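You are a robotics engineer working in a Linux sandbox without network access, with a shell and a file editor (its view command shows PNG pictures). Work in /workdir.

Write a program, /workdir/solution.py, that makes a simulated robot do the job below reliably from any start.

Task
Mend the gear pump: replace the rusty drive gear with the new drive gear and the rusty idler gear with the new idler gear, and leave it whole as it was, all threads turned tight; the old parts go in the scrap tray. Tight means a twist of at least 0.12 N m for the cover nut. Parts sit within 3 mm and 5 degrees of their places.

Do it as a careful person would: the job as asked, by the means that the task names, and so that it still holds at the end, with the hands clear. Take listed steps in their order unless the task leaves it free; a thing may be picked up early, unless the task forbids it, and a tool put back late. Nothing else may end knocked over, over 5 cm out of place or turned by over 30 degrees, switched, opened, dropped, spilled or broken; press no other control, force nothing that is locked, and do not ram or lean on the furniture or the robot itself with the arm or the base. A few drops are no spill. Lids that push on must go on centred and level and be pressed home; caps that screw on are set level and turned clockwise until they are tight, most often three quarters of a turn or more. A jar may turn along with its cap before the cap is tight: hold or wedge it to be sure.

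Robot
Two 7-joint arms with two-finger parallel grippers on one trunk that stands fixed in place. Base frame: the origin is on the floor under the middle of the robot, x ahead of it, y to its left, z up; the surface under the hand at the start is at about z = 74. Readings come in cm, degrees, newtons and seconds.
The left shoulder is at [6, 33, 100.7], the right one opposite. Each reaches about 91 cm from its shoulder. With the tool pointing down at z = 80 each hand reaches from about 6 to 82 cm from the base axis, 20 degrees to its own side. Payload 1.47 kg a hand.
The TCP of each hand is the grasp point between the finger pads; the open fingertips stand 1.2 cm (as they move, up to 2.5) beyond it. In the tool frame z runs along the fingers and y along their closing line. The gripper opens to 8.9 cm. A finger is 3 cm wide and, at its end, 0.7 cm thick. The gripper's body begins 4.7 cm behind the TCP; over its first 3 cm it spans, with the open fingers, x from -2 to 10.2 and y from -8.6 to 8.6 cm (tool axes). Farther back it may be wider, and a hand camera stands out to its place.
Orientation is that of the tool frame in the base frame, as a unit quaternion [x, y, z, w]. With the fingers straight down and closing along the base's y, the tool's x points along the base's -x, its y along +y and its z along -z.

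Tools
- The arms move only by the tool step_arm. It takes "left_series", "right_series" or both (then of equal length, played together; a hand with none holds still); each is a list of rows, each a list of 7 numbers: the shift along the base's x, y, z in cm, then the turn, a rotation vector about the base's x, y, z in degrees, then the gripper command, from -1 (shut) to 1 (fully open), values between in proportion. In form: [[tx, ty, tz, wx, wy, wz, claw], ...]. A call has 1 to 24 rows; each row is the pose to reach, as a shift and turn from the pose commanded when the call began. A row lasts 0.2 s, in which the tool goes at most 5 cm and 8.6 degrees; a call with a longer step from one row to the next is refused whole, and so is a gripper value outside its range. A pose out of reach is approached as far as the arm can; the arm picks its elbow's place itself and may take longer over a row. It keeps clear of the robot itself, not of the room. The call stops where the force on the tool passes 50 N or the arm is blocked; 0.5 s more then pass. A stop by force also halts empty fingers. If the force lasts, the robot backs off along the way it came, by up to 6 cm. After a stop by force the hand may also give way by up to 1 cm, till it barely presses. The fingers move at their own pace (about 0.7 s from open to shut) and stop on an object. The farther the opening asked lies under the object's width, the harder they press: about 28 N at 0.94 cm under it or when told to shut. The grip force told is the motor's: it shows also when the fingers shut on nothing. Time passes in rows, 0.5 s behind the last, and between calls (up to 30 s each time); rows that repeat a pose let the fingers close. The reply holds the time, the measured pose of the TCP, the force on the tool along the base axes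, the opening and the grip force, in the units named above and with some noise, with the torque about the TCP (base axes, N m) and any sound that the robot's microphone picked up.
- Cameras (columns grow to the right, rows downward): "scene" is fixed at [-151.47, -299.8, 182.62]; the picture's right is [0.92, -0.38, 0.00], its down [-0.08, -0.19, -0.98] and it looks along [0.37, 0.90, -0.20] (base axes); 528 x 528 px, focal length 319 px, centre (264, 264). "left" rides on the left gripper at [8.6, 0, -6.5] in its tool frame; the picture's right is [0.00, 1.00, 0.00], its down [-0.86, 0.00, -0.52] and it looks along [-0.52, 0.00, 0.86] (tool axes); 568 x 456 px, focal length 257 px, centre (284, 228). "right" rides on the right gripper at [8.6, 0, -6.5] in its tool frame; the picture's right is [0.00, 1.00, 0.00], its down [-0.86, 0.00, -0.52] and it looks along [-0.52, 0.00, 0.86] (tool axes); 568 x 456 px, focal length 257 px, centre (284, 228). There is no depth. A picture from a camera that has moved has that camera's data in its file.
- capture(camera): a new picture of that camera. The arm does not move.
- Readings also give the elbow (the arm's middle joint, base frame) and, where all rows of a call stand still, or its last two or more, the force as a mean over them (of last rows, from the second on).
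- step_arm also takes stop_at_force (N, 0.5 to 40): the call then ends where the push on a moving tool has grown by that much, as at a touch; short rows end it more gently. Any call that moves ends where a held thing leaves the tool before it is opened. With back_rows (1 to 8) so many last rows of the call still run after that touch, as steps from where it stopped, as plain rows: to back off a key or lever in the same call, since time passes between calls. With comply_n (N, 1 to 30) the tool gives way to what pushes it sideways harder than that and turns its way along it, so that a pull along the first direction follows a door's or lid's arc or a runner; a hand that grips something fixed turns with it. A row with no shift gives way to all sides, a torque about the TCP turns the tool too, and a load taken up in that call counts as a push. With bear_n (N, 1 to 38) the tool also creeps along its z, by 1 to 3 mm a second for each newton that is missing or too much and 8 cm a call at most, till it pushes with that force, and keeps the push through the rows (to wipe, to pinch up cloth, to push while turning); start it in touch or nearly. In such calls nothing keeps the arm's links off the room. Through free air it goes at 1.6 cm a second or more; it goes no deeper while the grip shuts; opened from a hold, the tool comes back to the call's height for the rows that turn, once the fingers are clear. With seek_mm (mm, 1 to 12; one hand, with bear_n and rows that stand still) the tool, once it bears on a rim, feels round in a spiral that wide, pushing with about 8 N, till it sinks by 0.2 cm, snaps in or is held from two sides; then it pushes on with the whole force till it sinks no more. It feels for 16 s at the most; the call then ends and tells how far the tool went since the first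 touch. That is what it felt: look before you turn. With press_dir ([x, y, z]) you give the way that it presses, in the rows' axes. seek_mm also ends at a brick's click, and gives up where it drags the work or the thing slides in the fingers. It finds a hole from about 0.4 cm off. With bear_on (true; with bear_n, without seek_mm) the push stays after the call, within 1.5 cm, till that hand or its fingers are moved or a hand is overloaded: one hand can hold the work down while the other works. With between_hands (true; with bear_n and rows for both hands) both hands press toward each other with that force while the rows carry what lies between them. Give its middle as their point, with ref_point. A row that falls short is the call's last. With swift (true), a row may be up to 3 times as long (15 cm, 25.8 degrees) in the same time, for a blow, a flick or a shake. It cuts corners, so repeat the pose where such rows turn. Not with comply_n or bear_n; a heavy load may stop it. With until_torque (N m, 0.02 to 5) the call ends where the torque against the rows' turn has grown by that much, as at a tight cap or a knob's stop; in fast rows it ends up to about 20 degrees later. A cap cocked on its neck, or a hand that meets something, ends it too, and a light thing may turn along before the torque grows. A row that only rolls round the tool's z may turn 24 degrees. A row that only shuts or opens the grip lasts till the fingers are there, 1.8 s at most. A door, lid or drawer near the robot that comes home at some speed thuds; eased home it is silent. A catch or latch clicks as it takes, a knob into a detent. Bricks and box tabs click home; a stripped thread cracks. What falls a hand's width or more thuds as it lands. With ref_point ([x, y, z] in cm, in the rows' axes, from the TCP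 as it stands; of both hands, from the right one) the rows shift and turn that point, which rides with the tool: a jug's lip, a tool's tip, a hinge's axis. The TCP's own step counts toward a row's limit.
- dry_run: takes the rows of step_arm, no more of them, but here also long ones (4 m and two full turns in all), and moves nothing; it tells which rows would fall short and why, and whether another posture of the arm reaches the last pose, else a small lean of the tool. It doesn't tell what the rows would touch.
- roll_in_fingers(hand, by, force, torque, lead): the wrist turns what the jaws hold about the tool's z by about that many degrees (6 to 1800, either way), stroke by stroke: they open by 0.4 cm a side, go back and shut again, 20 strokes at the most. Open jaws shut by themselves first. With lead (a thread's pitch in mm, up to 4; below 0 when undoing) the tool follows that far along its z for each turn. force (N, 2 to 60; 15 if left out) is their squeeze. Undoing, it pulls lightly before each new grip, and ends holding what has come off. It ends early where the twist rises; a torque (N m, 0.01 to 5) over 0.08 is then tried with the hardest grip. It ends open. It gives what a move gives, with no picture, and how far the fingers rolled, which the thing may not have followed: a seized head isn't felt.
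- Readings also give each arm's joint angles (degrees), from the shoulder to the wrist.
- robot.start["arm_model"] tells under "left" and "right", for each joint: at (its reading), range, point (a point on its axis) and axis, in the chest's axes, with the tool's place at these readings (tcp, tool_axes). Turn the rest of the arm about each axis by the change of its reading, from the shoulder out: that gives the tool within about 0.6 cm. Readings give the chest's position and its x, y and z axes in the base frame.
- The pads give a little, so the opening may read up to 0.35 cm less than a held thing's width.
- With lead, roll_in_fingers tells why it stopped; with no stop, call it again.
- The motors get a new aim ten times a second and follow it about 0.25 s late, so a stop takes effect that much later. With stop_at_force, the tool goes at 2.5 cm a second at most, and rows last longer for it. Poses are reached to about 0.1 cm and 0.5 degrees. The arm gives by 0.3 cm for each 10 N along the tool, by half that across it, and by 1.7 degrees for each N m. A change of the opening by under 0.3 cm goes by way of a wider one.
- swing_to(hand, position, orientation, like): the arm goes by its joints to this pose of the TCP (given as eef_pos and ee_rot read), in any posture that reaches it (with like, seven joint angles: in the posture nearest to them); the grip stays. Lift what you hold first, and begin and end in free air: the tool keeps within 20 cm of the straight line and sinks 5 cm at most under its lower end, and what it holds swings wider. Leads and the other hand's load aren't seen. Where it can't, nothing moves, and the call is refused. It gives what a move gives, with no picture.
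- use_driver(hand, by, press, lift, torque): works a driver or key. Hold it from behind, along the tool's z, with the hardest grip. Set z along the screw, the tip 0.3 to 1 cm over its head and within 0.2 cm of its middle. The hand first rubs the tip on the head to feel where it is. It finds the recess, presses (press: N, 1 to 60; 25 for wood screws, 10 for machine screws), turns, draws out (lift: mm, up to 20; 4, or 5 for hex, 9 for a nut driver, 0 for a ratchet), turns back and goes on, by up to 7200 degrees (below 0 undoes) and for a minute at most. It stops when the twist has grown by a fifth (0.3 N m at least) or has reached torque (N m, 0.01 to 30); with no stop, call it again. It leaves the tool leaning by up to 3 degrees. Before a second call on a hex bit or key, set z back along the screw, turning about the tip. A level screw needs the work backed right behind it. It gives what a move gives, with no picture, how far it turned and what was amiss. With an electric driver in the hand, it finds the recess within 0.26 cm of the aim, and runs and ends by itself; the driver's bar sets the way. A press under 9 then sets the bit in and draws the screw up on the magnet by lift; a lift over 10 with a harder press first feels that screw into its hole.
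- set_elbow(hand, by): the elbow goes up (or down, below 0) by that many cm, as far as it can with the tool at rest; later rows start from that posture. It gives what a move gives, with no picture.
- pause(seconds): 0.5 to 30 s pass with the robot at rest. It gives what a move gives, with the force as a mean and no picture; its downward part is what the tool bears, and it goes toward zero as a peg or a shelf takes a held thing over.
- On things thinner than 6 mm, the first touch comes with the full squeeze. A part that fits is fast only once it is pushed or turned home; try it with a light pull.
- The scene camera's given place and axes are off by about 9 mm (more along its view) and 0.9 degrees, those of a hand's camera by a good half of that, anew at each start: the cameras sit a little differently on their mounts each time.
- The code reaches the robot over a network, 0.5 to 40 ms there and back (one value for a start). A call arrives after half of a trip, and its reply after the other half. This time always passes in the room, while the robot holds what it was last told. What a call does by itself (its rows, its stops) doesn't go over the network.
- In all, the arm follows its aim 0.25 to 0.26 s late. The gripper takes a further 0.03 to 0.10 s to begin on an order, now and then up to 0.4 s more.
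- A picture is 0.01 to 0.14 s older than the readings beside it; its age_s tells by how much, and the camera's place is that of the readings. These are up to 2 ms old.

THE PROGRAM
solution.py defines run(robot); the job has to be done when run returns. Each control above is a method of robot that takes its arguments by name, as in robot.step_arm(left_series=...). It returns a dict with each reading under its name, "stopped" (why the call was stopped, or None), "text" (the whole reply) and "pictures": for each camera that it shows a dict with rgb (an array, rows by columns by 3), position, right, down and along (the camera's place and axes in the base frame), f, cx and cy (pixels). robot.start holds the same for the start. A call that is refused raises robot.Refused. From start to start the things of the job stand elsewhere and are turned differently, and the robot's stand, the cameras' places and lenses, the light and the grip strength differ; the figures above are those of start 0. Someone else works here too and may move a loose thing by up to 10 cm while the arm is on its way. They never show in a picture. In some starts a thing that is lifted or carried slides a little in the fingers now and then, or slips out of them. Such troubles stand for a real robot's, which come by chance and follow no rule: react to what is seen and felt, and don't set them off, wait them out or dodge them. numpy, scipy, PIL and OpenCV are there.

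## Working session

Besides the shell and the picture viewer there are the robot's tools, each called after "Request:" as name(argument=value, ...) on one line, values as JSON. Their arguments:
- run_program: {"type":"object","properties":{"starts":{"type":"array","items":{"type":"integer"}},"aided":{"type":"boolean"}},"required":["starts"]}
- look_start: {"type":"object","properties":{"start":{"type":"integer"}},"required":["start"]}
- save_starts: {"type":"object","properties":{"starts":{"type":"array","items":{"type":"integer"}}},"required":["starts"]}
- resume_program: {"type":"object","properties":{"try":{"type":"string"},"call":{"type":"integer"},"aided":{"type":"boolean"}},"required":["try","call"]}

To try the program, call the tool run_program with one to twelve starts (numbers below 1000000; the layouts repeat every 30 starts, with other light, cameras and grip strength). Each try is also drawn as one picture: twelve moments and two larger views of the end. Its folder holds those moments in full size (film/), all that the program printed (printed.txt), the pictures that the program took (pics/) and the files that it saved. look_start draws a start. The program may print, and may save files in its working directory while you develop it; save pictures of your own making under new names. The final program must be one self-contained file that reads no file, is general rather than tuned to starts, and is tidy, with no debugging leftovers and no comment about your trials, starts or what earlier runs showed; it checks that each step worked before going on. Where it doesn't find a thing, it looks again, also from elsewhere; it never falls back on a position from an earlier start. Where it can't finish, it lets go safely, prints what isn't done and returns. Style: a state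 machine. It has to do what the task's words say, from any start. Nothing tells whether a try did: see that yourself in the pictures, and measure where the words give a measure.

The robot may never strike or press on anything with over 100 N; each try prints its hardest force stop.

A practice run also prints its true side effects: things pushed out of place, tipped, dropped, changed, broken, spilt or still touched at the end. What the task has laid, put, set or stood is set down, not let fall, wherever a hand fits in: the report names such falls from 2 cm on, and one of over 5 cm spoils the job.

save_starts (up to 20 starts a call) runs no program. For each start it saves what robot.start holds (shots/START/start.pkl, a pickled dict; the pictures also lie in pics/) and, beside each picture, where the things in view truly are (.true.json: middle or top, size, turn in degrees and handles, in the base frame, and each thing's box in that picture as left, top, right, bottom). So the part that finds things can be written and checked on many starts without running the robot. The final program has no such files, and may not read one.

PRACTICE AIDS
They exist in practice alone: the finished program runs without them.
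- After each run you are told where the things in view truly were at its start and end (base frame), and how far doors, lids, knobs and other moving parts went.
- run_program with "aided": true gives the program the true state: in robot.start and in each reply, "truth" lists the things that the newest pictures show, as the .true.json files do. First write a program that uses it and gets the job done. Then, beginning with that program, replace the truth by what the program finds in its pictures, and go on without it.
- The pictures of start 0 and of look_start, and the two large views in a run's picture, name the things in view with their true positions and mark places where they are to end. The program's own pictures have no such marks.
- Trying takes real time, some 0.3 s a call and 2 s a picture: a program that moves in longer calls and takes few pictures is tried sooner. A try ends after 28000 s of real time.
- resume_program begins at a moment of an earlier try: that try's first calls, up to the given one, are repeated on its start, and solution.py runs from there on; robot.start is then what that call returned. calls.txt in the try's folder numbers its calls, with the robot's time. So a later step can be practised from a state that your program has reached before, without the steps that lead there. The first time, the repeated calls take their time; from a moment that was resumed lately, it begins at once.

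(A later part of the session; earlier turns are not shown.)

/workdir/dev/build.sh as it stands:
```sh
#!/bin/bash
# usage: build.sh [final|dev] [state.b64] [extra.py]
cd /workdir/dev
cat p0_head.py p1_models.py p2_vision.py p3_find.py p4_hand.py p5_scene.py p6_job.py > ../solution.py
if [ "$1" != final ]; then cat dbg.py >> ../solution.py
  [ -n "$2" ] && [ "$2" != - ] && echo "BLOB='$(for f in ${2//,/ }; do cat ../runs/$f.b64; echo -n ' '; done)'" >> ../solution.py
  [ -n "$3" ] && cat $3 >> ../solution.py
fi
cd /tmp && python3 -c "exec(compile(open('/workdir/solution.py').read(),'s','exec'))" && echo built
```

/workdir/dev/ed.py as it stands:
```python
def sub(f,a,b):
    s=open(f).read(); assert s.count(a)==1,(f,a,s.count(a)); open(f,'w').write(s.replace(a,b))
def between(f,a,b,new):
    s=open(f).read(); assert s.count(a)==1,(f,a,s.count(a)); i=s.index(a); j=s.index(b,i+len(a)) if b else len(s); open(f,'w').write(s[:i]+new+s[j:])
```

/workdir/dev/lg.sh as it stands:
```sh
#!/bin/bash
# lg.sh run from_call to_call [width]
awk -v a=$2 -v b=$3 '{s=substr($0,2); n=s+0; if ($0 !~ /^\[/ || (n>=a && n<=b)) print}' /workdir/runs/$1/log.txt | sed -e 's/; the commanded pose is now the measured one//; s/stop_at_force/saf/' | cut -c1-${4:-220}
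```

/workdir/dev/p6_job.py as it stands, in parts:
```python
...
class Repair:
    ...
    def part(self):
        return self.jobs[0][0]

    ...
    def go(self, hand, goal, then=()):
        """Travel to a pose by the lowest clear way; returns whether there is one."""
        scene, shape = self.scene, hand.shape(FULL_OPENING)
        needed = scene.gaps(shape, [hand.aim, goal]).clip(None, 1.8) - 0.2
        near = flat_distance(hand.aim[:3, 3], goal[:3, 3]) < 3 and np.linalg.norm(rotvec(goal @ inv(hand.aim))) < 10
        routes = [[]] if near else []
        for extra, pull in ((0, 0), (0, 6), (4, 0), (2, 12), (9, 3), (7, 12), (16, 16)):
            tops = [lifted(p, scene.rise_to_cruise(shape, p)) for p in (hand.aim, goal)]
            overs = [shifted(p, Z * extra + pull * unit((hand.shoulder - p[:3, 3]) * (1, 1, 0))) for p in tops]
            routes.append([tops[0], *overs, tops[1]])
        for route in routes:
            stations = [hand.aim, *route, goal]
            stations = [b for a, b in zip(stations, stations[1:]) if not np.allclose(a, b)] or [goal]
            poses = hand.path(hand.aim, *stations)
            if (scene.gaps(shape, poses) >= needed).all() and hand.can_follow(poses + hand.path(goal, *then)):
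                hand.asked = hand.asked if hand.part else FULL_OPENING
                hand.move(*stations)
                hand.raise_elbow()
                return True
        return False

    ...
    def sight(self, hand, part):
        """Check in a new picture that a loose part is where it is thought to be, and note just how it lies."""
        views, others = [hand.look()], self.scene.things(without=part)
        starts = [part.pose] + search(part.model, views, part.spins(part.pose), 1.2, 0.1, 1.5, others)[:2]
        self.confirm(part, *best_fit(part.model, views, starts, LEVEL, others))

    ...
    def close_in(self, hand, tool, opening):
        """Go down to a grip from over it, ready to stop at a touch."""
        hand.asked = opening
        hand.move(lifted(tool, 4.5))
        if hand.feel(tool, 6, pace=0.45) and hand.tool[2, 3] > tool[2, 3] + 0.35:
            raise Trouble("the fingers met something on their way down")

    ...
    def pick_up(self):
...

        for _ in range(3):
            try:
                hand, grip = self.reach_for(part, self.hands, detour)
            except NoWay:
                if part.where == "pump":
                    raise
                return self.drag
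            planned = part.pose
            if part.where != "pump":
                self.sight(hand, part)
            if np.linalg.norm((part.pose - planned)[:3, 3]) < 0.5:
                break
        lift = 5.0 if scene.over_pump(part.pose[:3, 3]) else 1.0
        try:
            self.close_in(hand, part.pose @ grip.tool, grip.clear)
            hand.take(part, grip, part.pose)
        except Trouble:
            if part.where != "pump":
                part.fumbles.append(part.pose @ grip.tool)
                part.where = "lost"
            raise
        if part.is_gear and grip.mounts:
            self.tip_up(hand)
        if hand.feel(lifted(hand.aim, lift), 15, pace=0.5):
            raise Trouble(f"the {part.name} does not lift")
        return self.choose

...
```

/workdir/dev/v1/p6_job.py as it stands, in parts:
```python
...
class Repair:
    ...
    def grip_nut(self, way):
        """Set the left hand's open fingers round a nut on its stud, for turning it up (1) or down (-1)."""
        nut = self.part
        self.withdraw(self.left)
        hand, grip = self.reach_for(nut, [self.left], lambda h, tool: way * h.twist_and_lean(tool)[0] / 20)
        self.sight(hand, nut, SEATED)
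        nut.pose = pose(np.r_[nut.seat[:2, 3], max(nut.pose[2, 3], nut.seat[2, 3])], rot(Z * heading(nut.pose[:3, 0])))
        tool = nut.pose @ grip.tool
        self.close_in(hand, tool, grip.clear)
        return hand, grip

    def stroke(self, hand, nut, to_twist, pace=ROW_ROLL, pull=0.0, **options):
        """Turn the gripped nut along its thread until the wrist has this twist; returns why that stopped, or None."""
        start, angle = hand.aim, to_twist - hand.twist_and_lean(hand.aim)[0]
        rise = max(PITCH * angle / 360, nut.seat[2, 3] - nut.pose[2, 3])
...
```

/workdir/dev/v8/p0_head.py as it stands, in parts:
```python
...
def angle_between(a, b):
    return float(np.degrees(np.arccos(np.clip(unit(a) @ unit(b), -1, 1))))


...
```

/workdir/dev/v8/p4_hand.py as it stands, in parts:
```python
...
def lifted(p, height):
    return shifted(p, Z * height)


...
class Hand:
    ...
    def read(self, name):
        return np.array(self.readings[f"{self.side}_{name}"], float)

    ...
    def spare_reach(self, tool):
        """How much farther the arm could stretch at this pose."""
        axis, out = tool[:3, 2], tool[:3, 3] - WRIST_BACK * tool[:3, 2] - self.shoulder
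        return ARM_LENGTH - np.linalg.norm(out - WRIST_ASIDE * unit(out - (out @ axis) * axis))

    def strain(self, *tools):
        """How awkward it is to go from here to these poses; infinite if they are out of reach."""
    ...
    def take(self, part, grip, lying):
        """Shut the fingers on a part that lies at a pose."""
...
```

```bash
cd /workdir/dev; python3 - <<'E'
exec(open('ed.py').read())
sub('p6_job.py',"""            routes.append([tops[0], *overs, tops[1]])
        for route in routes:
""","""            routes.append([tops[0], *overs, tops[1]])
            if pull > 10 and hand.spare_reach(tops[0]) < 1:
                routes.append([*overs, tops[1]])
        for route in routes:
""")
sub('p6_job.py',"""            planned = part.pose
            if part.where != "pump":
                self.sight(hand, part)
            if np.linalg.norm((part.pose - planned)[:3, 3]) < 0.5:
                break
""","""            planned = part.pose
            if part.where != "pump":
                self.sight(hand, part)
            if np.linalg.norm((part.pose - planned)[:3, 3]) < 0.5 and hand.strain(lifted(part.pose @ grip.tool, 5.5)) < 9:
                break
""")
E
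grep -n "def strain" -A12 p4_hand.py; sed -n 1,80p p1_models.py
```

```text
137:    def strain(self, *tools):
138-        """How awkward it is to go from here to these poses; infinite if they are out of reach."""
139-        twist, lean = self.twist_and_lean(tools[0])
140-        spare = min(self.spare_reach(tool) for tool in tools)
141-        if abs(twist) > TWIST_LIMIT or spare < 0.5 or np.linalg.norm(lean) > LEAN_LIMIT:
142-            return np.inf
143-        turn = abs(twist - self.twist_and_lean(self.aim)[0])
144-        camera_under = max(0.0, -tools[0][2, 0])
145-        stretched_or_folded = max(0.0, 4 - spare, spare - 34)
146-        return turn / 300 + (twist / 200) ** 2 + lean @ lean / 40 ** 2 + 3 * camera_under + 0.4 * stretched_or_folded
147-
148-    def serves(self, place):
149-        """Whether the hand can work at this pose with its fingers straight down."""

# -------------------------------------------------------------- part models

def circle(radius, x=0.0, y=0.0, corners=36):
    a = np.linspace(0, 2 * np.pi, corners, endpoint=False)
    return np.c_[x + radius * np.cos(a), y + radius * np.sin(a)]


def rectangle(x0, x1, y0, y1):
    return np.array([[x0, y0], [x1, y0], [x1, y1], [x0, y1]], float)


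def hull(*outlines):
    return cv2.convexHull(np.vstack(outlines).astype(np.float32))[:, 0].astype(float)


def outward(outline):
    side = np.roll(outline, -1, 0) - outline
    return unit(np.c_[side[:, 1], -side[:, 0]])


def resample(outline, spacing):
    """Evenly spaced points along a closed outline, with its direction at each."""
    loop = np.vstack([outline, outline[:1]])
    run = np.r_[0, np.cumsum(np.linalg.norm(np.diff(loop, axis=0), axis=1))]
    count = max(8, round(run[-1] / spacing))
    at = (np.arange(count) + 0.5) * run[-1] / count

    def along(s):
        return np.c_[np.interp(s % run[-1], run, loop[:, 0]), np.interp(s % run[-1], run, loop[:, 1])]

    chord = along(at + 0.07) - along(at - 0.07)
    straight = np.linalg.norm(chord, axis=1) > 0.125
    return along(at)[straight], unit(chord)[straight]


class Prism:
    """An outline with holes, drawn out along z. Height zero makes it a painted mark."""
    CELL = 0.02

    def __init__(self, outline, z0, z1, holes=(), spacing=0.25, creased=False, rims=(0, 1)):
        self.outline, self.z0, self.z1, self.creased, self.spacing = outline, z0, z1, creased, spacing
        self.normals = outward(outline)
        self.envelope = cv2.approxPolyDP(hull(outline).astype(np.float32), 0.04, True)[:, 0].astype(float)
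        self.facets = outward(self.envelope)
        rims = [(resample(o, spacing), z) for o in (outline, *holes) for z in {(z0, z1)[k] for k in rims}]
        self.points = np.vstack([np.c_[p, np.full(len(p), z)] for (p, _), z in rims])
        self.tangents = np.vstack([np.c_[t, np.zeros(len(t))] for (_, t), _ in rims])
        self.corner = outline.min(0) - 0.1
        size = np.ceil((outline.max(0) + 0.1 - self.corner) / self.CELL).astype(int)
        filled = np.zeros(size[::-1], np.uint8)
        for shape, value in [(outline, 1)] + [(h, 0) for h in holes]:
            cv2.fillPoly(filled, [np.round((shape - self.corner) / self.CELL).astype(np.int32)], value)
        self.solid = cv2.erode(filled, np.ones((5, 5), np.uint8)) > 0

    @property
    def corners(self):
        return np.array([(x, y, z) for x, y in self.envelope for z in (self.z0, self.z1)])

    def distance(self, points):
        """About how far points lie outside the prism's envelope."""
        aside = (points[:, :2] @ self.facets.T - (self.facets * self.envelope).sum(1)).max(1)
        above = np.maximum(self.z0 - points[:, 2], points[:, 2] - self.z1)
        return np.hypot(aside.clip(0), above.clip(0)) + np.maximum(aside, above).clip(None, 0)

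    def edges(self, eye):
        facing = np.einsum("ij,ij->i", self.normals, eye[:2] - self.outline) > 0
        upright = self.outline if self.creased else self.outline[facing != np.roll(facing, 1)]
        levels = np.arange(self.z0 + 0.15, self.z1 - 0.1, max(self.spacing, 0.25))
        sides = np.c_[np.repeat(upright, len(levels), 0), np.tile(levels, len(upright))]
        return np.vstack([self.points, sides]), np.vstack([self.tangents, np.tile(Z, (len(sides), 1))])

    def hides(self, points, eye):
        hidden = np.zeros(len(points), bool)
        if self.z1 - self.z0 < 0.08:
            return hidden
        ray = eye - points
        ray[np.abs(ray) < 1e-6] = 1e-6
        low = np.r_[self.corner, self.z0 + 0.03]
        high = np.r_[self.outline.max(0), self.z1 - 0.03]
```

```bash
cd /workdir/dev; python3 - <<'E'
exec(open('ed.py').read())
between('p6_job.py',"            planned = part.pose\n","        lift = 5.0","""            planned = part.pose @ grip.tool
            if part.where != "pump":
                self.sight(hand, part)
            tool = part.pose @ grip.tool
            if np.linalg.norm((tool - planned)[:3, 3]) < 0.5 and angle_between(tool[:3, 2], planned[:3, 2]) < 7:
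                break
""")
sub('p6_job.py',"""            self.close_in(hand, part.pose @ grip.tool, grip.clear)
            hand.take(part, grip, part.pose)
        except Trouble:
            if part.where != "pump":
                part.fumbles.append(part.pose @ grip.tool)
""","""            self.close_in(hand, tool, grip.clear)
            hand.take(part, grip, part.pose)
        except Trouble:
            if part.where != "pump":
                part.fumbles.append(tool)
""")
E
sed -n '/def pick_up/,/def drag/p' p6_job.py
cat > x7.py <<'E'
STOP=lambda s,name: name=='pick_up' and s.part.kind=='cover'
E
./build.sh dev 032_start123/s0109_unscrew x7.py
```

```text
    def pick_up(self):
        scene, part = self.scene, self.part

        def detour(hand, grip, tool):
            regrip = self.goal == "pump" and not (grip.mounts and hand.serves(part.seat))
            return np.inf if part.fumbled(tool) else 7 * regrip + 2.5 * (hand is self.right)

        for _ in range(3):
            try:
                hand, grip = self.reach_for(part, self.hands, detour)
            except NoWay:
                if part.where == "pump":
                    raise
                return self.drag
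            planned = part.pose @ grip.tool
            if part.where != "pump":
                self.sight(hand, part)
            tool = part.pose @ grip.tool
            if np.linalg.norm((tool - planned)[:3, 3]) < 0.5 and angle_between(tool[:3, 2], planned[:3, 2]) < 7:
                break
        lift = 5.0 if scene.over_pump(part.pose[:3, 3]) else 1.0
        try:
            self.close_in(hand, tool, grip.clear)
            hand.take(part, grip, part.pose)
        except Trouble:
            if part.where != "pump":
                part.fumbles.append(tool)
                part.where = "lost"
            raise
        if part.is_gear and grip.mounts:
            self.tip_up(hand)
        if hand.feel(lifted(hand.aim, lift), 15, pace=0.5):
            raise Trouble(f"the {part.name} does not lift")
        return self.choose

    def drag(self):
built
```

Request:
resume_program(try="032_start123", call=109, aided=true)

```text
start 123: the program ran to its end; ended at 1744 s after 628 calls; force stops 0; side effects: none; picture: runs/034_start123/film.png
truly, at the start (base frame, cm): new drive gear middle [60.1, 7.6, 78.7], turned 64.0 degrees; new idler gear middle [39.7, 11.7, 77.4], turned 115.0 degrees; wear plate middle [51.0, 8.5, 80.9], turned -90.0 degrees; pump cover middle [51.0, 8.5, 82.4], turned -90.0 degrees; cover nut middle [51.0, 14.3, 83.7], turned -90.0 degrees; cover nut middle [51.0, 2.7, 83.7], turned -90.0 degrees; rusty drive gear middle [51.0, 10.3, 80.3], turned -90.0 degrees; scrap top [40.0, -17.5, 74.4], turned -90.0 degrees; scrap tray middle [40.0, -17.5, 75.7], turned -90.0 degrees; leaflet middle [80.2, 7.2, 87.3], turned -96.0 degrees
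truly, at the end (base frame, cm): new drive gear middle [60.1, 7.6, 78.7], turned 64.0 degrees; new idler gear middle [39.7, 11.7, 77.4], turned 115.0 degrees; wear plate middle [51.0, 8.5, 80.9], turned -90.0 degrees; pump cover middle [51.0, 8.5, 82.4], turned -90.0 degrees; cover nut middle [54.4, 25.9, 74.7], turned -179.0 degrees; cover nut middle [46.9, 25.9, 74.7], turned 89.0 degrees; rusty drive gear middle [51.0, 10.3, 80.3], turned -90.0 degrees; scrap top [40.0, -17.5, 74.4], turned -90.0 degrees; leaflet middle [80.2, 7.2, 87.3], turned -96.0 degrees; scrap tray middle [40.0, -17.5, 75.7], turned -90.0 degrees
t336.2 In unscrew: the nut does not come off
t501.1 In unscrew: the nut does not come off
t664.0 In unscrew: the nut does not come off
t827.1 In unscrew: the nut does not come off
t989.7 In unscrew: the nut does not come off
t1151.5 In unscrew: the nut does not come off
t1312.0 In unscrew: the nut does not come off
t1473.9 In unscrew: the nut does not come off
```

```bash
cd /workdir/dev; ./lg.sh 034_start123 109 160 200 | grep -v dry; echo ....; ./lg.sh 034_start123 545 600 200 | grep -v dry | head -70
```

```text
[109 t   0.0 r   0] STATE unscrew cover nut rss 119
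[111 t 173.7 r   1]    step_ l n3  [51.02 14.27 92.26] F [-0.4, 0.0, 0.7] T [0.04, 0.0, 0.0] op 8.86 0.1 j [17, 6, 6, 117, -1, 57, -145] 
[111 t 173.7 r   1]   GRIP left width 1.7 mounts True lean in part 0 twist,lean -145.0 0.0 gaps 0.75
[113 t 174.7 r   3]   LOOK 21 left aim-tool [-0.01  0.01  0.02  0.07 -0.12 -0.03]
[113 t 174.7 r   3]   REFIT cover nut seated score 0.68 change [ 0.   -0.01  0.01] [ 0.   0.  -1.4] mid [50.98 14.31 84.65] y10.7 t0.1 TRUE [51.0, 14.3, 84.6] y102.0 t0 | [51.0, 2.7, 83.7] y-90.0 t0 0
[114 t 176.2 r   4]    step_ l n1  [51.01 14.39 91.19] F [1.0, -0.4, 0.2] T [-0.01, 0.0, 0.02] op 3.17 0.0 j [17, 7, 6, 118, -1, 55, -147] 
[115 t 178.9 r   5]    step_ l n10 {'saf': 6} [51.06 14.36 86.72] F [-0.3, -0.3, 0.5] T [0.01, 0.01, 0.01] op 3.17 0.0 j [17, 11, 6, 121, -1, 48, -146] 
[116 t 180.4 r   6]    step_ l n3  [51.06 14.33 86.75] F [0.11, -0.32, 0.24] T [0.02, -0.03, 0.03] op 1.71 28.1 j [17, 11, 6, 121, -1, 48, -146] 
[117 t 184.1 r  10]    step_ l n16  [51.02 14.33 86.74] F [-2.19, -0.25, -3.67] T [0.04, 0.04, -0.01] op 1.71 28.2 j [44, 12, -22, 121, 6, 49, 146] 
[118 t 185.5 r  12]    step_ l n8 {'saf': 10} [51.02 14.33 86.74] F [-3.5, 1.4, 1.0] T [0.03, 0.09, -0.02] op 1.71 27.6 j [44, 11, -22, 121, 6, 49, 146] stopped in row 4 (left hand): FORCE; lies on th
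[119 t 186.2 r  13]    step_ l n1  [51.02 14.33 86.74] F [-3.74, 0.35, 0.02] T [0.04, 0.09, 0.0] op 1.68 28.5 j [44, 11, -22, 121, 6, 49, 146] 
[120 t 190.9 r  16]    step_ l n16  [51.14 14.34 86.53] F [1.5, 0.0, 0.1] T [-0.02, 0.01, -0.04] op 1.68 27.5 j [13, 11, 9, 121, -2, 48, -149] 
[121 t 194.8 r  19]    step_ l n17  [51.03 14.3  86.49] F [2.23, -2.85, 0.08] T [-0.06, -0.04, -0.03] op 1.72 27.8 j [42, 11, -20, 122, 5, 48, 147] 
[122 t 196.3 r  21]    step_ l n8 {'saf': 10} [51.03 14.3  86.49] F [-0.7, -0.5, -0.3] T [-0.04, 0.03, 0.02] op 1.72 27.8 j [41, 12, -20, 121, 5, 48, 146] stopped in row 5 (left hand): FORCE; lies on 
[123 t 197.1 r  22]    step_ l n1  [51.03 14.3  86.49] F [-0.26, -0.27, -0.02] T [-0.1, 0.04, -0.03] op 1.72 27.9 j [41, 12, -19, 121, 5, 48, 146] 
[124 t 201.8 r  26]    step_ l n16  [51.09 14.34 86.31] F [-0.1, -0.6, -0.9] T [-0.02, 0.0, 0.0] op 1.69 28.4 j [11, 11, 12, 122, -3, 48, -148] 
[125 t 205.8 r  30]    step_ l n17  [51.04 14.3  86.26] F [1.84, -1.27, -0.75] T [0.0, -0.02, 0.01] op 1.71 27.4 j [40, 12, -18, 122, 5, 48, 146] 
[126 t 207.3 r  32]    step_ l n8 {'saf': 10} [51.04 14.3  86.26] F [-1.7, -0.7, -0.3] T [0.01, 0.05, -0.02] op 1.68 27.7 j [40, 12, -18, 122, 5, 48, 146] stopped in row 5 (left hand): FORCE; lies on 
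[127 t 208.1 r  33]    step_ l n1  [51.04 14.3  86.26] F [-1.22, 0.31, 0.21] T [0.01, 0.04, -0.02] op 1.68 28.0 j [40, 12, -18, 122, 5, 48, 146] 
[128 t 212.6 r  36]    step_ l n16  [51.04 14.32 86.8 ] F [-0.1, 0.4, -0.1] T [-0.01, -0.03, -0.02] op 1.68 27.7 j [10, 11, 13, 122, -4, 48, -148] 
[129 t 216.5 r  40]    step_ l n17  [50.98 14.35 86.79] F [-0.37, 0.73, -4.37] T [0.04, -0.02, 0.01] op 1.72 27.9 j [39, 11, -17, 121, 4, 49, 147] 
[130 t 217.9 r  42]    step_ l n8 {'saf': 10} [50.98 14.35 86.79] F [-3.2, 1.5, -0.3] T [0.1, 0.09, -0.03] op 1.71 28.0 j [38, 11, -17, 121, 4, 49, 147] stopped in row 4 (left hand): FORCE; lies on th
[131 t 218.6 r  43]    step_ l n1  [50.99 14.35 86.79] F [-4.9, 1.91, 0.39] T [0.14, 0.01, 0.0] op 1.71 28.5 j [38, 11, -17, 121, 4, 49, 147] 
[132 t 224.0 r  47]    step_ l n16  [51.05 14.32 86.56] F [0.5, -1.5, -0.5] T [0.01, -0.01, -0.01] op 1.71 27.7 j [10, 11, 13, 122, -4, 48, -147] 
[133 t 227.9 r  51]    step_ l n17  [51.   14.35 86.55] F [-1.86, 0.1, -3.69] T [0.01, 0.02, 0.0] op 1.73 27.5 j [38, 11, -16, 121, 4, 48, 147] 
[134 t 229.3 r  52]    step_ l n8 {'saf': 10} [50.97 14.34 86.54] F [-4.0, 0.3, -0.6] T [0.08, 0.07, -0.02] op 1.73 28.0 j [38, 11, -16, 121, 4, 48, 147] stopped in row 4 (left hand): FORCE; lies on t
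[135 t 230.0 r  53]    step_ l n1  [50.98 14.34 86.54] F [-5.16, 1.16, 0.09] T [0.09, 0.08, -0.01] op 1.73 28.1 j [38, 11, -16, 121, 4, 48, 147] 
[136 t 235.8 r  58]    step_ l n16  [51.1  14.3  86.31] F [0.7, 0.5, 0.0] T [0.0, 0.01, -0.05] op 1.73 28.0 j [9, 11, 14, 122, -4, 48, -147] 
[137 t 239.7 r  61]    step_ l n17  [51.03 14.29 86.34] F [1.86, -1.04, -6.14] T [-0.03, -0.06, -0.06] op 1.73 28.1 j [38, 11, -16, 122, 4, 48, 147] 
[138 t 241.2 r  63]    step_ l n8 {'saf': 10} [51.03 14.29 86.33] F [-0.1, -0.9, -0.4] T [-0.05, 0.09, 0.01] op 1.69 27.8 j [38, 11, -16, 121, 4, 48, 147] stopped in row 5 (left hand): FORCE; lies on 
[139 t 242.0 r  63]    step_ l n1  [51.03 14.3  86.33] F [-0.16, -1.16, -0.19] T [-0.07, 0.05, 0.04] op 1.69 27.7 j [38, 11, -16, 122, 4, 48, 147] 
[140 t 246.5 r  66]    step_ l n16  [51.13 14.32 86.1 ] F [0.9, -0.2, -0.7] T [-0.02, -0.02, 0.01] op 1.69 28.7 j [8, 12, 15, 122, -4, 47, -147] 
[141 t 250.4 r  70]    step_ l n17  [50.94 14.41 86.04] F [-1.63, 1.24, -4.78] T [0.03, -0.05, 0.05] op 1.72 28.5 j [38, 12, -16, 122, 4, 48, 147] 
[142 t 251.8 r  72]    step_ l n8 {'saf': 10} [50.94 14.41 86.04] F [-5.5, 2.5, 0.1] T [0.05, 0.05, 0.0] op 1.67 28.1 j [38, 12, -16, 122, 4, 48, 147] stopped in row 4 (left hand): FORCE; lies on the 
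[143 t 252.5 r  73]    step_ l n1  [50.94 14.41 86.04] F [-5.65, 3.42, 0.02] T [0.09, 0.1, -0.02] op 1.67 27.8 j [38, 12, -16, 122, 4, 48, 147] 
[144 t 257.9 r  76]    step_ l n16  [51.07 14.33 86.78] F [0.4, 0.4, 0.5] T [0.02, -0.02, -0.03] op 1.71 27.8 j [8, 11, 15, 121, -4, 49, -147] 
[145 t 261.8 r  80]    step_ l n17  [50.96 14.36 86.76] F [-0.49, -0.55, -0.4] T [-0.07, 0.05, 0.02] op 1.68 27.8 j [36, 11, -14, 121, 4, 48, 147] 
[146 t 263.3 r  82]    step_ l n8 {'saf': 10} [50.96 14.36 86.76] F [-4.2, 0.4, 0.0] T [0.04, 0.08, 0.01] op 1.68 28.1 j [36, 11, -14, 122, 3, 48, 147] stopped in row 5 (left hand): FORCE; lies on the
[147 t 264.0 r  83]    step_ l n1  [50.96 14.36 86.76] F [-5.36, 1.24, 0.31] T [0.02, 0.13, 0.03] op 1.68 28.1 j [36, 11, -14, 121, 4, 48, 147] 
[148 t 269.4 r  86]    step_ l n16  [51.02 14.3  86.57] F [-1.8, 0.3, 1.5] T [-0.01, 0.01, -0.03] op 1.68 27.4 j [8, 11, 16, 121, -5, 49, -146] 
[149 t 273.3 r  90]    step_ l n17  [51.   14.35 86.56] F [-0.8, -0.56, -4.02] T [-0.02, 0.0, -0.03] op 1.68 28.3 j [36, 11, -14, 121, 4, 48, 147] 
[150 t 274.6 r  91]    step_ l n8 {'saf': 10} [50.99 14.35 86.56] F [-2.7, 0.3, -0.3] T [0.04, 0.06, 0.03] op 1.68 27.8 j [36, 11, -14, 121, 4, 48, 147] stopped in row 4 (left hand): FORCE; lies on th
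[151 t 275.4 r  92]    step_ l n1  [50.99 14.35 86.56] F [-2.69, 0.62, -0.04] T [0.04, 0.09, -0.01] op 1.68 28.4 j [36, 11, -14, 121, 4, 48, 147] 
[152 t 279.9 r  96]    step_ l n16  [51.09 14.34 86.32] F [0.6, -0.8, 0.2] T [-0.06, -0.03, -0.02] op 1.68 28.4 j [7, 12, 16, 121, -5, 48, -146] 
[153 t 283.8 r 101]    step_ l n17  [50.98 14.36 86.28] F [-1.18, -1.01, -6.43] T [-0.02, 0.01, 0.04] op 1.72 28.1 j [32, 11, -10, 122, 3, 48, 148] 
[154 t 285.3 r 102]    step_ l n8 {'saf': 10} [50.98 14.36 86.28] F [-3.8, 0.2, 0.2] T [0.06, 0.05, -0.01] op 1.72 27.4 j [32, 11, -10, 122, 3, 48, 148] stopped in row 5 (left hand): FORCE; lies on th
[155 t 286.0 r 103]    step_ l n1  [50.98 14.36 86.28] F [-5.63, 0.91, 0.09] T [0.05, 0.09, 0.01] op 1.72 28.1 j [32, 11, -10, 122, 3, 48, 148] 
[156 t 291.4 r 107]    step_ l n16  [51.03 14.32 86.78] F [-1.2, -2.4, -0.2] T [-0.01, 0.0, -0.02] op 1.68 28.3 j [4, 11, 19, 121, -5, 49, -146] 
[157 t 295.3 r 110]    step_ l n17  [51.01 14.31 86.77] F [1.38, -2.47, -4.24] T [0.0, -0.11, 0.03] op 1.68 27.4 j [29, 10, -7, 122, 2, 48, 149] 
[158 t 296.8 r 112]    step_ l n8 {'saf': 10} [51.02 14.31 86.77] F [-0.7, -1.0, -0.8] T [0.0, 0.01, 0.01] op 1.68 27.8 j [29, 10, -7, 122, 2, 48, 149] stopped in row 5 (left hand): FORCE; lies on the
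[159 t 297.5 r 113]    step_ l n1  [51.02 14.31 86.77] F [-0.11, 0.0, 0.19] T [0.0, 0.03, 0.0] op 1.68 28.0 j [29, 10, -7, 122, 2, 48, 149] 
[160 t 302.0 r 116]    step_ l n16  [51.05 14.32 86.55] F [0.4, -0.9, 0.3] T [-0.02, 0.01, -0.02] op 1.68 27.8 j [2, 12, 22, 121, -6, 48, -146] 
....
[545 t1263.9 r1037]    step_ l n1  [51.02 14.3  86.55] F [0.9, 1.02, 0.44] T [-0.01, 0.05, 0.0] op 1.72 28.2 j [25, 11, -3, 121, 1, 48, 149] 
[546 t1268.6 r1042]    step_ l n16  [51.01 14.3  86.33] F [1.1, 2.1, 0.4] T [0.06, 0.01, -0.01] op 1.68 27.9 j [-2, 12, 26, 122, -8, 48, -145] 
[547 t1272.5 r1047]    step_ l n17  [51.06 14.24 86.31] F [4.9, -1.34, -3.79] T [-0.02, -0.07, -0.01] op 1.74 28.1 j [26, 11, -3, 122, 1, 48, 149] 
[548 t1274.0 r1049]    step_ l n8 {'saf': 10} [51.05 14.26 86.31] F [3.5, -1.0, 0.6] T [-0.03, -0.08, 0.0] op 1.74 27.7 j [26, 11, -3, 122, 1, 48, 149] stopped in row 4 (left hand): FORCE; lies on the
[549 t1274.7 r1050]    step_ l n1  [51.05 14.26 86.31] F [3.73, -0.86, 0.13] T [0.01, -0.03, -0.01] op 1.74 27.8 j [26, 11, -3, 122, 1, 47, 149] 
[550 t1279.4 r1053]    step_ l n16  [50.92 14.32 86.84] F [-0.6, 1.2, -0.5] T [0.0, 0.01, -0.03] op 1.66 28.0 j [-2, 11, 25, 121, -6, 49, -146] 
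[551 t1283.3 r1058]    step_ l n17  [51.05 14.28 86.81] F [3.3, -0.8, -3.07] T [-0.03, -0.1, -0.02] op 1.66 27.5 j [25, 10, -2, 122, 1, 48, 150] 
[552 t1285.0 r1060]    step_ l n8 {'saf': 10} [51.05 14.28 86.81] F [0.1, -0.5, -0.3] T [0.01, 0.02, 0.03] op 1.66 28.3 j [25, 10, -2, 121, 1, 48, 150] stopped in row 5 (left hand): FORCE; lies on the
[553 t1285.7 r1061]    step_ l n1  [51.05 14.28 86.81] F [-0.2, 0.06, -0.02] T [-0.02, 0.01, 0.02] op 1.66 28.2 j [25, 10, -2, 121, 1, 48, 150] 
[554 t1290.4 r1065]    step_ l n16  [50.95 14.34 86.56] F [-1.0, 2.3, -0.2] T [0.01, -0.01, 0.01] op 1.72 28.2 j [-2, 12, 25, 121, -6, 48, -146] 
[555 t1294.4 r1070]    step_ l n17  [50.99 14.37 86.57] F [1.25, 1.31, -4.01] T [0.06, -0.01, 0.03] op 1.72 27.6 j [25, 11, -3, 122, 1, 48, 149] 
[556 t1295.8 r1071]    step_ l n8 {'saf': 10} [50.98 14.37 86.57] F [-1.0, 2.4, 0.2] T [0.06, -0.01, -0.01] op 1.72 27.8 j [25, 11, -3, 122, 1, 48, 149] stopped in row 5 (left hand): FORCE; lies on th
[557 t1296.6 r1072]    step_ l n1  [50.98 14.37 86.57] F [-0.2, 3.18, 0.27] T [0.04, -0.01, 0.03] op 1.72 28.5 j [25, 11, -3, 122, 1, 48, 149] 
[558 t1301.3 r1076]    step_ l n16  [50.99 14.34 86.33] F [-1.3, 2.9, -0.2] T [0.02, 0.05, 0.01] op 1.72 27.4 j [-2, 12, 26, 121, -7, 48, -145] 
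[559 t1305.3 r1080]    step_ l n17  [51.   14.34 86.31] F [2.23, 0.58, -5.62] T [-0.02, -0.06, 0.02] op 1.72 27.9 j [26, 11, -3, 121, 1, 48, 149] 
[560 t1306.8 r1081]    step_ l n8 {'saf': 10} [51.   14.34 86.31] F [0.1, 1.1, -0.9] T [0.03, 0.04, 0.0] op 1.72 27.9 j [26, 11, -3, 121, 1, 48, 149] stopped in row 5 (left hand): FORCE; lies on the r
[561 t1307.5 r1082]    step_ l n1  [51.   14.34 86.31] F [-0.1, 1.77, -0.16] T [-0.04, 0.04, -0.01] op 1.72 27.2 j [26, 11, -3, 121, 1, 48, 149] 
[562 t1312.0 r1086]    step_ l n16  [50.96 14.29 86.77] F [0.1, 3.0, 0.2] T [0.02, 0.0, -0.02] op 1.69 28.2 j [-2, 12, 25, 121, -7, 49, -145] 
[562 t1312.0 r1086] PRINT In unscrew: the nut does not come off
[562 t1312.0 r1086] STATE recover cover nut rss 138
[563 t1313.2 r1087]    step_ l n2  [50.95 14.25 86.79] F [0.17, 0.12, -0.02] T [0.02, 0.01, -0.01] op 3.23 0.0 j [-2, 12, 26, 121, -7, 49, -145] 
[564 t1314.0 r1087]    step_ l n1  [50.94 14.24 90.1 ] F [0.6, 0.1, -0.5] T [-0.03, 0.0, -0.01] op 3.23 0.1 j [-2, 9, 26, 119, -5, 54, -146] 
[564 t1314.0 r1087] STATE unscrew cover nut rss 138
[566 t1315.3 r1088]    step_ l n1  [50.86 14.22 92.25] F [-0.5, 0.0, 0.3] T [-0.03, -0.03, 0.01] op 8.88 0.1 j [-2, 6, 26, 118, -4, 57, -147] 
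[566 t1315.3 r1088]   GRIP left width 1.7 mounts True lean in part 0 twist,lean -150.0 0.0 gaps 0.75
[568 t1316.4 r1090]   LOOK 28 left aim-tool [ 0.11  0.1   0.01 -0.24  0.21  0.27]
[568 t1316.4 r1090]   REFIT cover nut seated score 0.67 change [ 0.   -0.02  0.03] [0. 0. 0.] mid [50.98 14.3  84.69] y-112.4 t0.0 TRUE [51.0, 14.3, 84.6] y97.0 t0 | [51.0, 2.7, 83.7] y-90.0 t0 0.3s
[569 t1317.9 r1091]    step_ l n1  [50.87 14.28 91.28] F [-0.4, -0.2, 0.3] T [0.01, 0.0, 0.02] op 3.17 0.2 j [-2, 7, 26, 118, -4, 55, -147] 
[570 t1320.5 r1093]    step_ l n10 {'saf': 6} [50.94 14.16 86.78] F [-0.5, -1.1, -0.1] T [-0.02, 0.02, -0.03] op 3.17 0.1 j [-2, 12, 26, 121, -7, 48, -145] 
[571 t1321.8 r1094]    step_ l n3  [50.93 14.31 86.8 ] F [-0.34, 1.03, 0.47] T [0.07, 0.03, 0.02] op 1.68 28.2 j [-2, 12, 25, 121, -7, 49, -145] 
[572 t1325.7 r1098]    step_ l n17  [50.97 14.32 86.81] F [4.15, 0.79, -2.93] T [0.02, 0.02, 0.02] op 1.73 28.4 j [25, 10, -2, 122, 0, 48, 150] 
[573 t1327.2 r1101]    step_ l n8 {'saf': 10} [50.97 14.33 86.81] F [0.2, 1.9, 0.1] T [-0.03, 0.01, 0.02] op 1.68 28.1 j [25, 10, -2, 122, 0, 48, 150] stopped in row 5 (left hand): FORCE; lies on the 
[574 t1328.0 r1101]    step_ l n1  [50.97 14.33 86.81] F [0.7, 2.38, 0.1] T [-0.02, 0.0, -0.03] op 1.68 27.9 j [25, 10, -2, 122, 0, 48, 150] 
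[575 t1332.5 r1105]    step_ l n16  [50.92 14.3  86.6 ] F [-1.6, 3.4, 0.5] T [0.05, 0.06, 0.0] op 1.68 27.8 j [-2, 12, 25, 122, -7, 48, -145] 
[576 t1336.4 r1110]    step_ l n17  [50.98 14.27 86.58] F [4.44, 0.19, -0.02] T [0.0, -0.14, 0.02] op 1.68 27.7 j [25, 10, -3, 122, 0, 47, 150] 
[577 t1337.9 r1112]    step_ l n8 {'saf': 10} [50.99 14.28 86.58] F [0.5, 0.1, 0.6] T [-0.04, 0.0, 0.03] op 1.68 27.6 j [25, 10, -3, 122, 0, 47, 150] stopped in row 5 (left hand): FORCE; lies on the r
[578 t1338.6 r1113]    step_ l n1  [50.99 14.28 86.58] F [1.97, 0.31, 0.01] T [-0.05, -0.01, -0.01] op 1.68 27.9 j [25, 10, -3, 122, 0, 47, 150] 
[579 t1343.3 r1117]    step_ l n16  [50.93 14.32 86.34] F [-0.2, 1.6, 0.9] T [0.02, 0.01, -0.01] op 1.68 28.2 j [-2, 12, 26, 122, -7, 48, -145] 
[580 t1347.3 r1121]    step_ l n17  [50.98 14.31 86.38] F [3.96, 1.4, -2.93] T [0.02, -0.04, -0.01] op 1.73 28.2 j [26, 11, -3, 122, 1, 47, 150] 
[581 t1348.8 r1124]    step_ l n8 {'saf': 10} [51.01 14.31 86.37] F [0.9, 0.2, -0.8] T [-0.05, 0.08, 0.01] op 1.67 28.2 j [26, 11, -3, 122, 1, 47, 150] stopped in row 5 (left hand): FORCE; lies on the
[582 t1349.6 r1125]    step_ l n1  [51.01 14.31 86.37] F [0.52, 1.74, 0.19] T [0.03, 0.03, 0.02] op 1.67 27.8 j [26, 11, -3, 122, 1, 47, 149] 
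[583 t1354.5 r1129]    step_ l n16  [50.91 14.3  86.16] F [-0.9, 2.4, 1.5] T [0.01, -0.01, -0.01] op 1.67 27.8 j [-2, 12, 26, 122, -8, 47, -145] 
[584 t1358.4 r1132]    step_ l n17  [50.98 14.34 86.05] F [2.66, 1.2, -2.73] T [0.05, -0.03, 0.01] op 1.67 27.6 j [26, 11, -4, 122, 1, 47, 150] 
[585 t1359.9 r1134]    step_ l n8 {'saf': 10} [50.98 14.34 86.05] F [-0.3, 3.5, -0.8] T [0.06, 0.02, 0.02] op 1.67 27.9 j [26, 11, -4, 122, 1, 47, 150] stopped in row 5 (left hand): FORCE; lies on the
[586 t1360.6 r1135]    step_ l n1  [50.98 14.34 86.05] F [-0.64, 2.45, 0.08] T [0.01, 0.0, 0.02] op 1.67 27.8 j [26, 11, -3, 122, 1, 47, 149] 
[587 t1365.3 r1138]    step_ l n16  [50.87 14.3  86.79] F [-0.8, 2.9, 0.2] T [0.1, 0.01, -0.03] op 1.71 28.1 j [-1, 11, 25, 122, -7, 48, -146] 
[588 t1369.3 r1141]    step_ l n17  [51.   14.3  86.81] F [2.69, 0.97, -3.22] T [-0.02, -0.06, 0.01] op 1.71 27.3 j [25, 10, -2, 122, 0, 48, 150] 
[589 t1370.8 r1143]    step_ l n8 {'saf': 10} [51.   14.3  86.81] F [0.5, 1.1, 0.2] T [0.02, 0.02, 0.0] op 1.71 28.1 j [25, 10, -2, 122, 0, 48, 150] stopped in row 5 (left hand): FORCE; lies on the ro
[590 t1371.5 r1144]    step_ l n1  [51.   14.3  86.81] F [1.93, 0.92, 0.11] T [-0.01, 0.04, -0.03] op 1.71 27.7 j [25, 10, -2, 122, 0, 48, 150] 
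[591 t1376.2 r1147]    step_ l n16  [50.91 14.3  86.63] F [-1.0, 2.8, 0.2] T [0.06, 0.01, 0.01] op 1.71 27.5 j [-2, 11, 25, 122, -7, 48, -145] 
[592 t1380.2 r1151]    step_ l n17  [51.01 14.31 86.58] F [3.29, 0.58, -3.55] T [-0.08, -0.06, -0.01] op 1.71 27.9 j [25, 10, -3, 122, 0, 48, 150] 
[593 t1381.8 r1153]    step_ l n8 {'saf': 10} [51.01 14.31 86.58] F [0.3, 0.2, -1.0] T [-0.02, 0.02, 0.0] op 1.69 28.0 j [25, 11, -3, 122, 0, 48, 150] stopped in row 5 (left hand): FORCE; lies on the 
[594 t1382.5 r1153]    step_ l n1  [51.01 14.3  86.58] F [0.36, 1.51, 0.15] T [0.03, 0.04, 0.01] op 1.69 28.5 j [25, 11, -3, 122, 0, 48, 150] 
[595 t1387.2 r1157]    step_ l n16  [50.99 14.32 86.45] F [-0.9, 2.0, 1.9] T [0.05, 0.02, 0.0] op 1.69 28.0 j [-2, 12, 25, 122, -7, 48, -145] 
[596 t1391.2 r1160]    step_ l n17  [51.05 14.24 86.39] F [4.49, -1.02, 0.07] T [-0.04, -0.07, -0.01] op 1.73 28.1 j [26, 11, -3, 122, 0, 47, 150] 
[597 t1392.7 r1162]    step_ l n8 {'saf': 10} [51.05 14.26 86.39] F [1.6, 0.2, -0.1] T [-0.05, 0.0, 0.02] op 1.73 27.4 j [26, 11, -3, 122, 1, 48, 150] stopped in row 5 (left hand): FORCE; lies on the 
[598 t1393.4 r1163]    step_ l n1  [51.05 14.26 86.39] F [1.74, 0.56, 0.28] T [-0.04, -0.01, 0.01] op 1.73 27.3 j [25, 11, -3, 122, 1, 47, 149] 
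[599 t1398.1 r1167]    step_ l n16  [50.98 14.3  86.13] F [-0.8, 2.3, 0.3] T [-0.02, 0.08, 0.05] op 1.67 28.0 j [-2, 12, 26, 122, -8, 48, -145] 
[600 t1402.1 r1171]    step_ l n17  [51.03 14.29 86.07] F [4.62, 0.6, -2.46] T [-0.02, -0.03, 0.04] op 1.67 27.9 j [26, 11, -3, 122, 1, 47, 150] 
```

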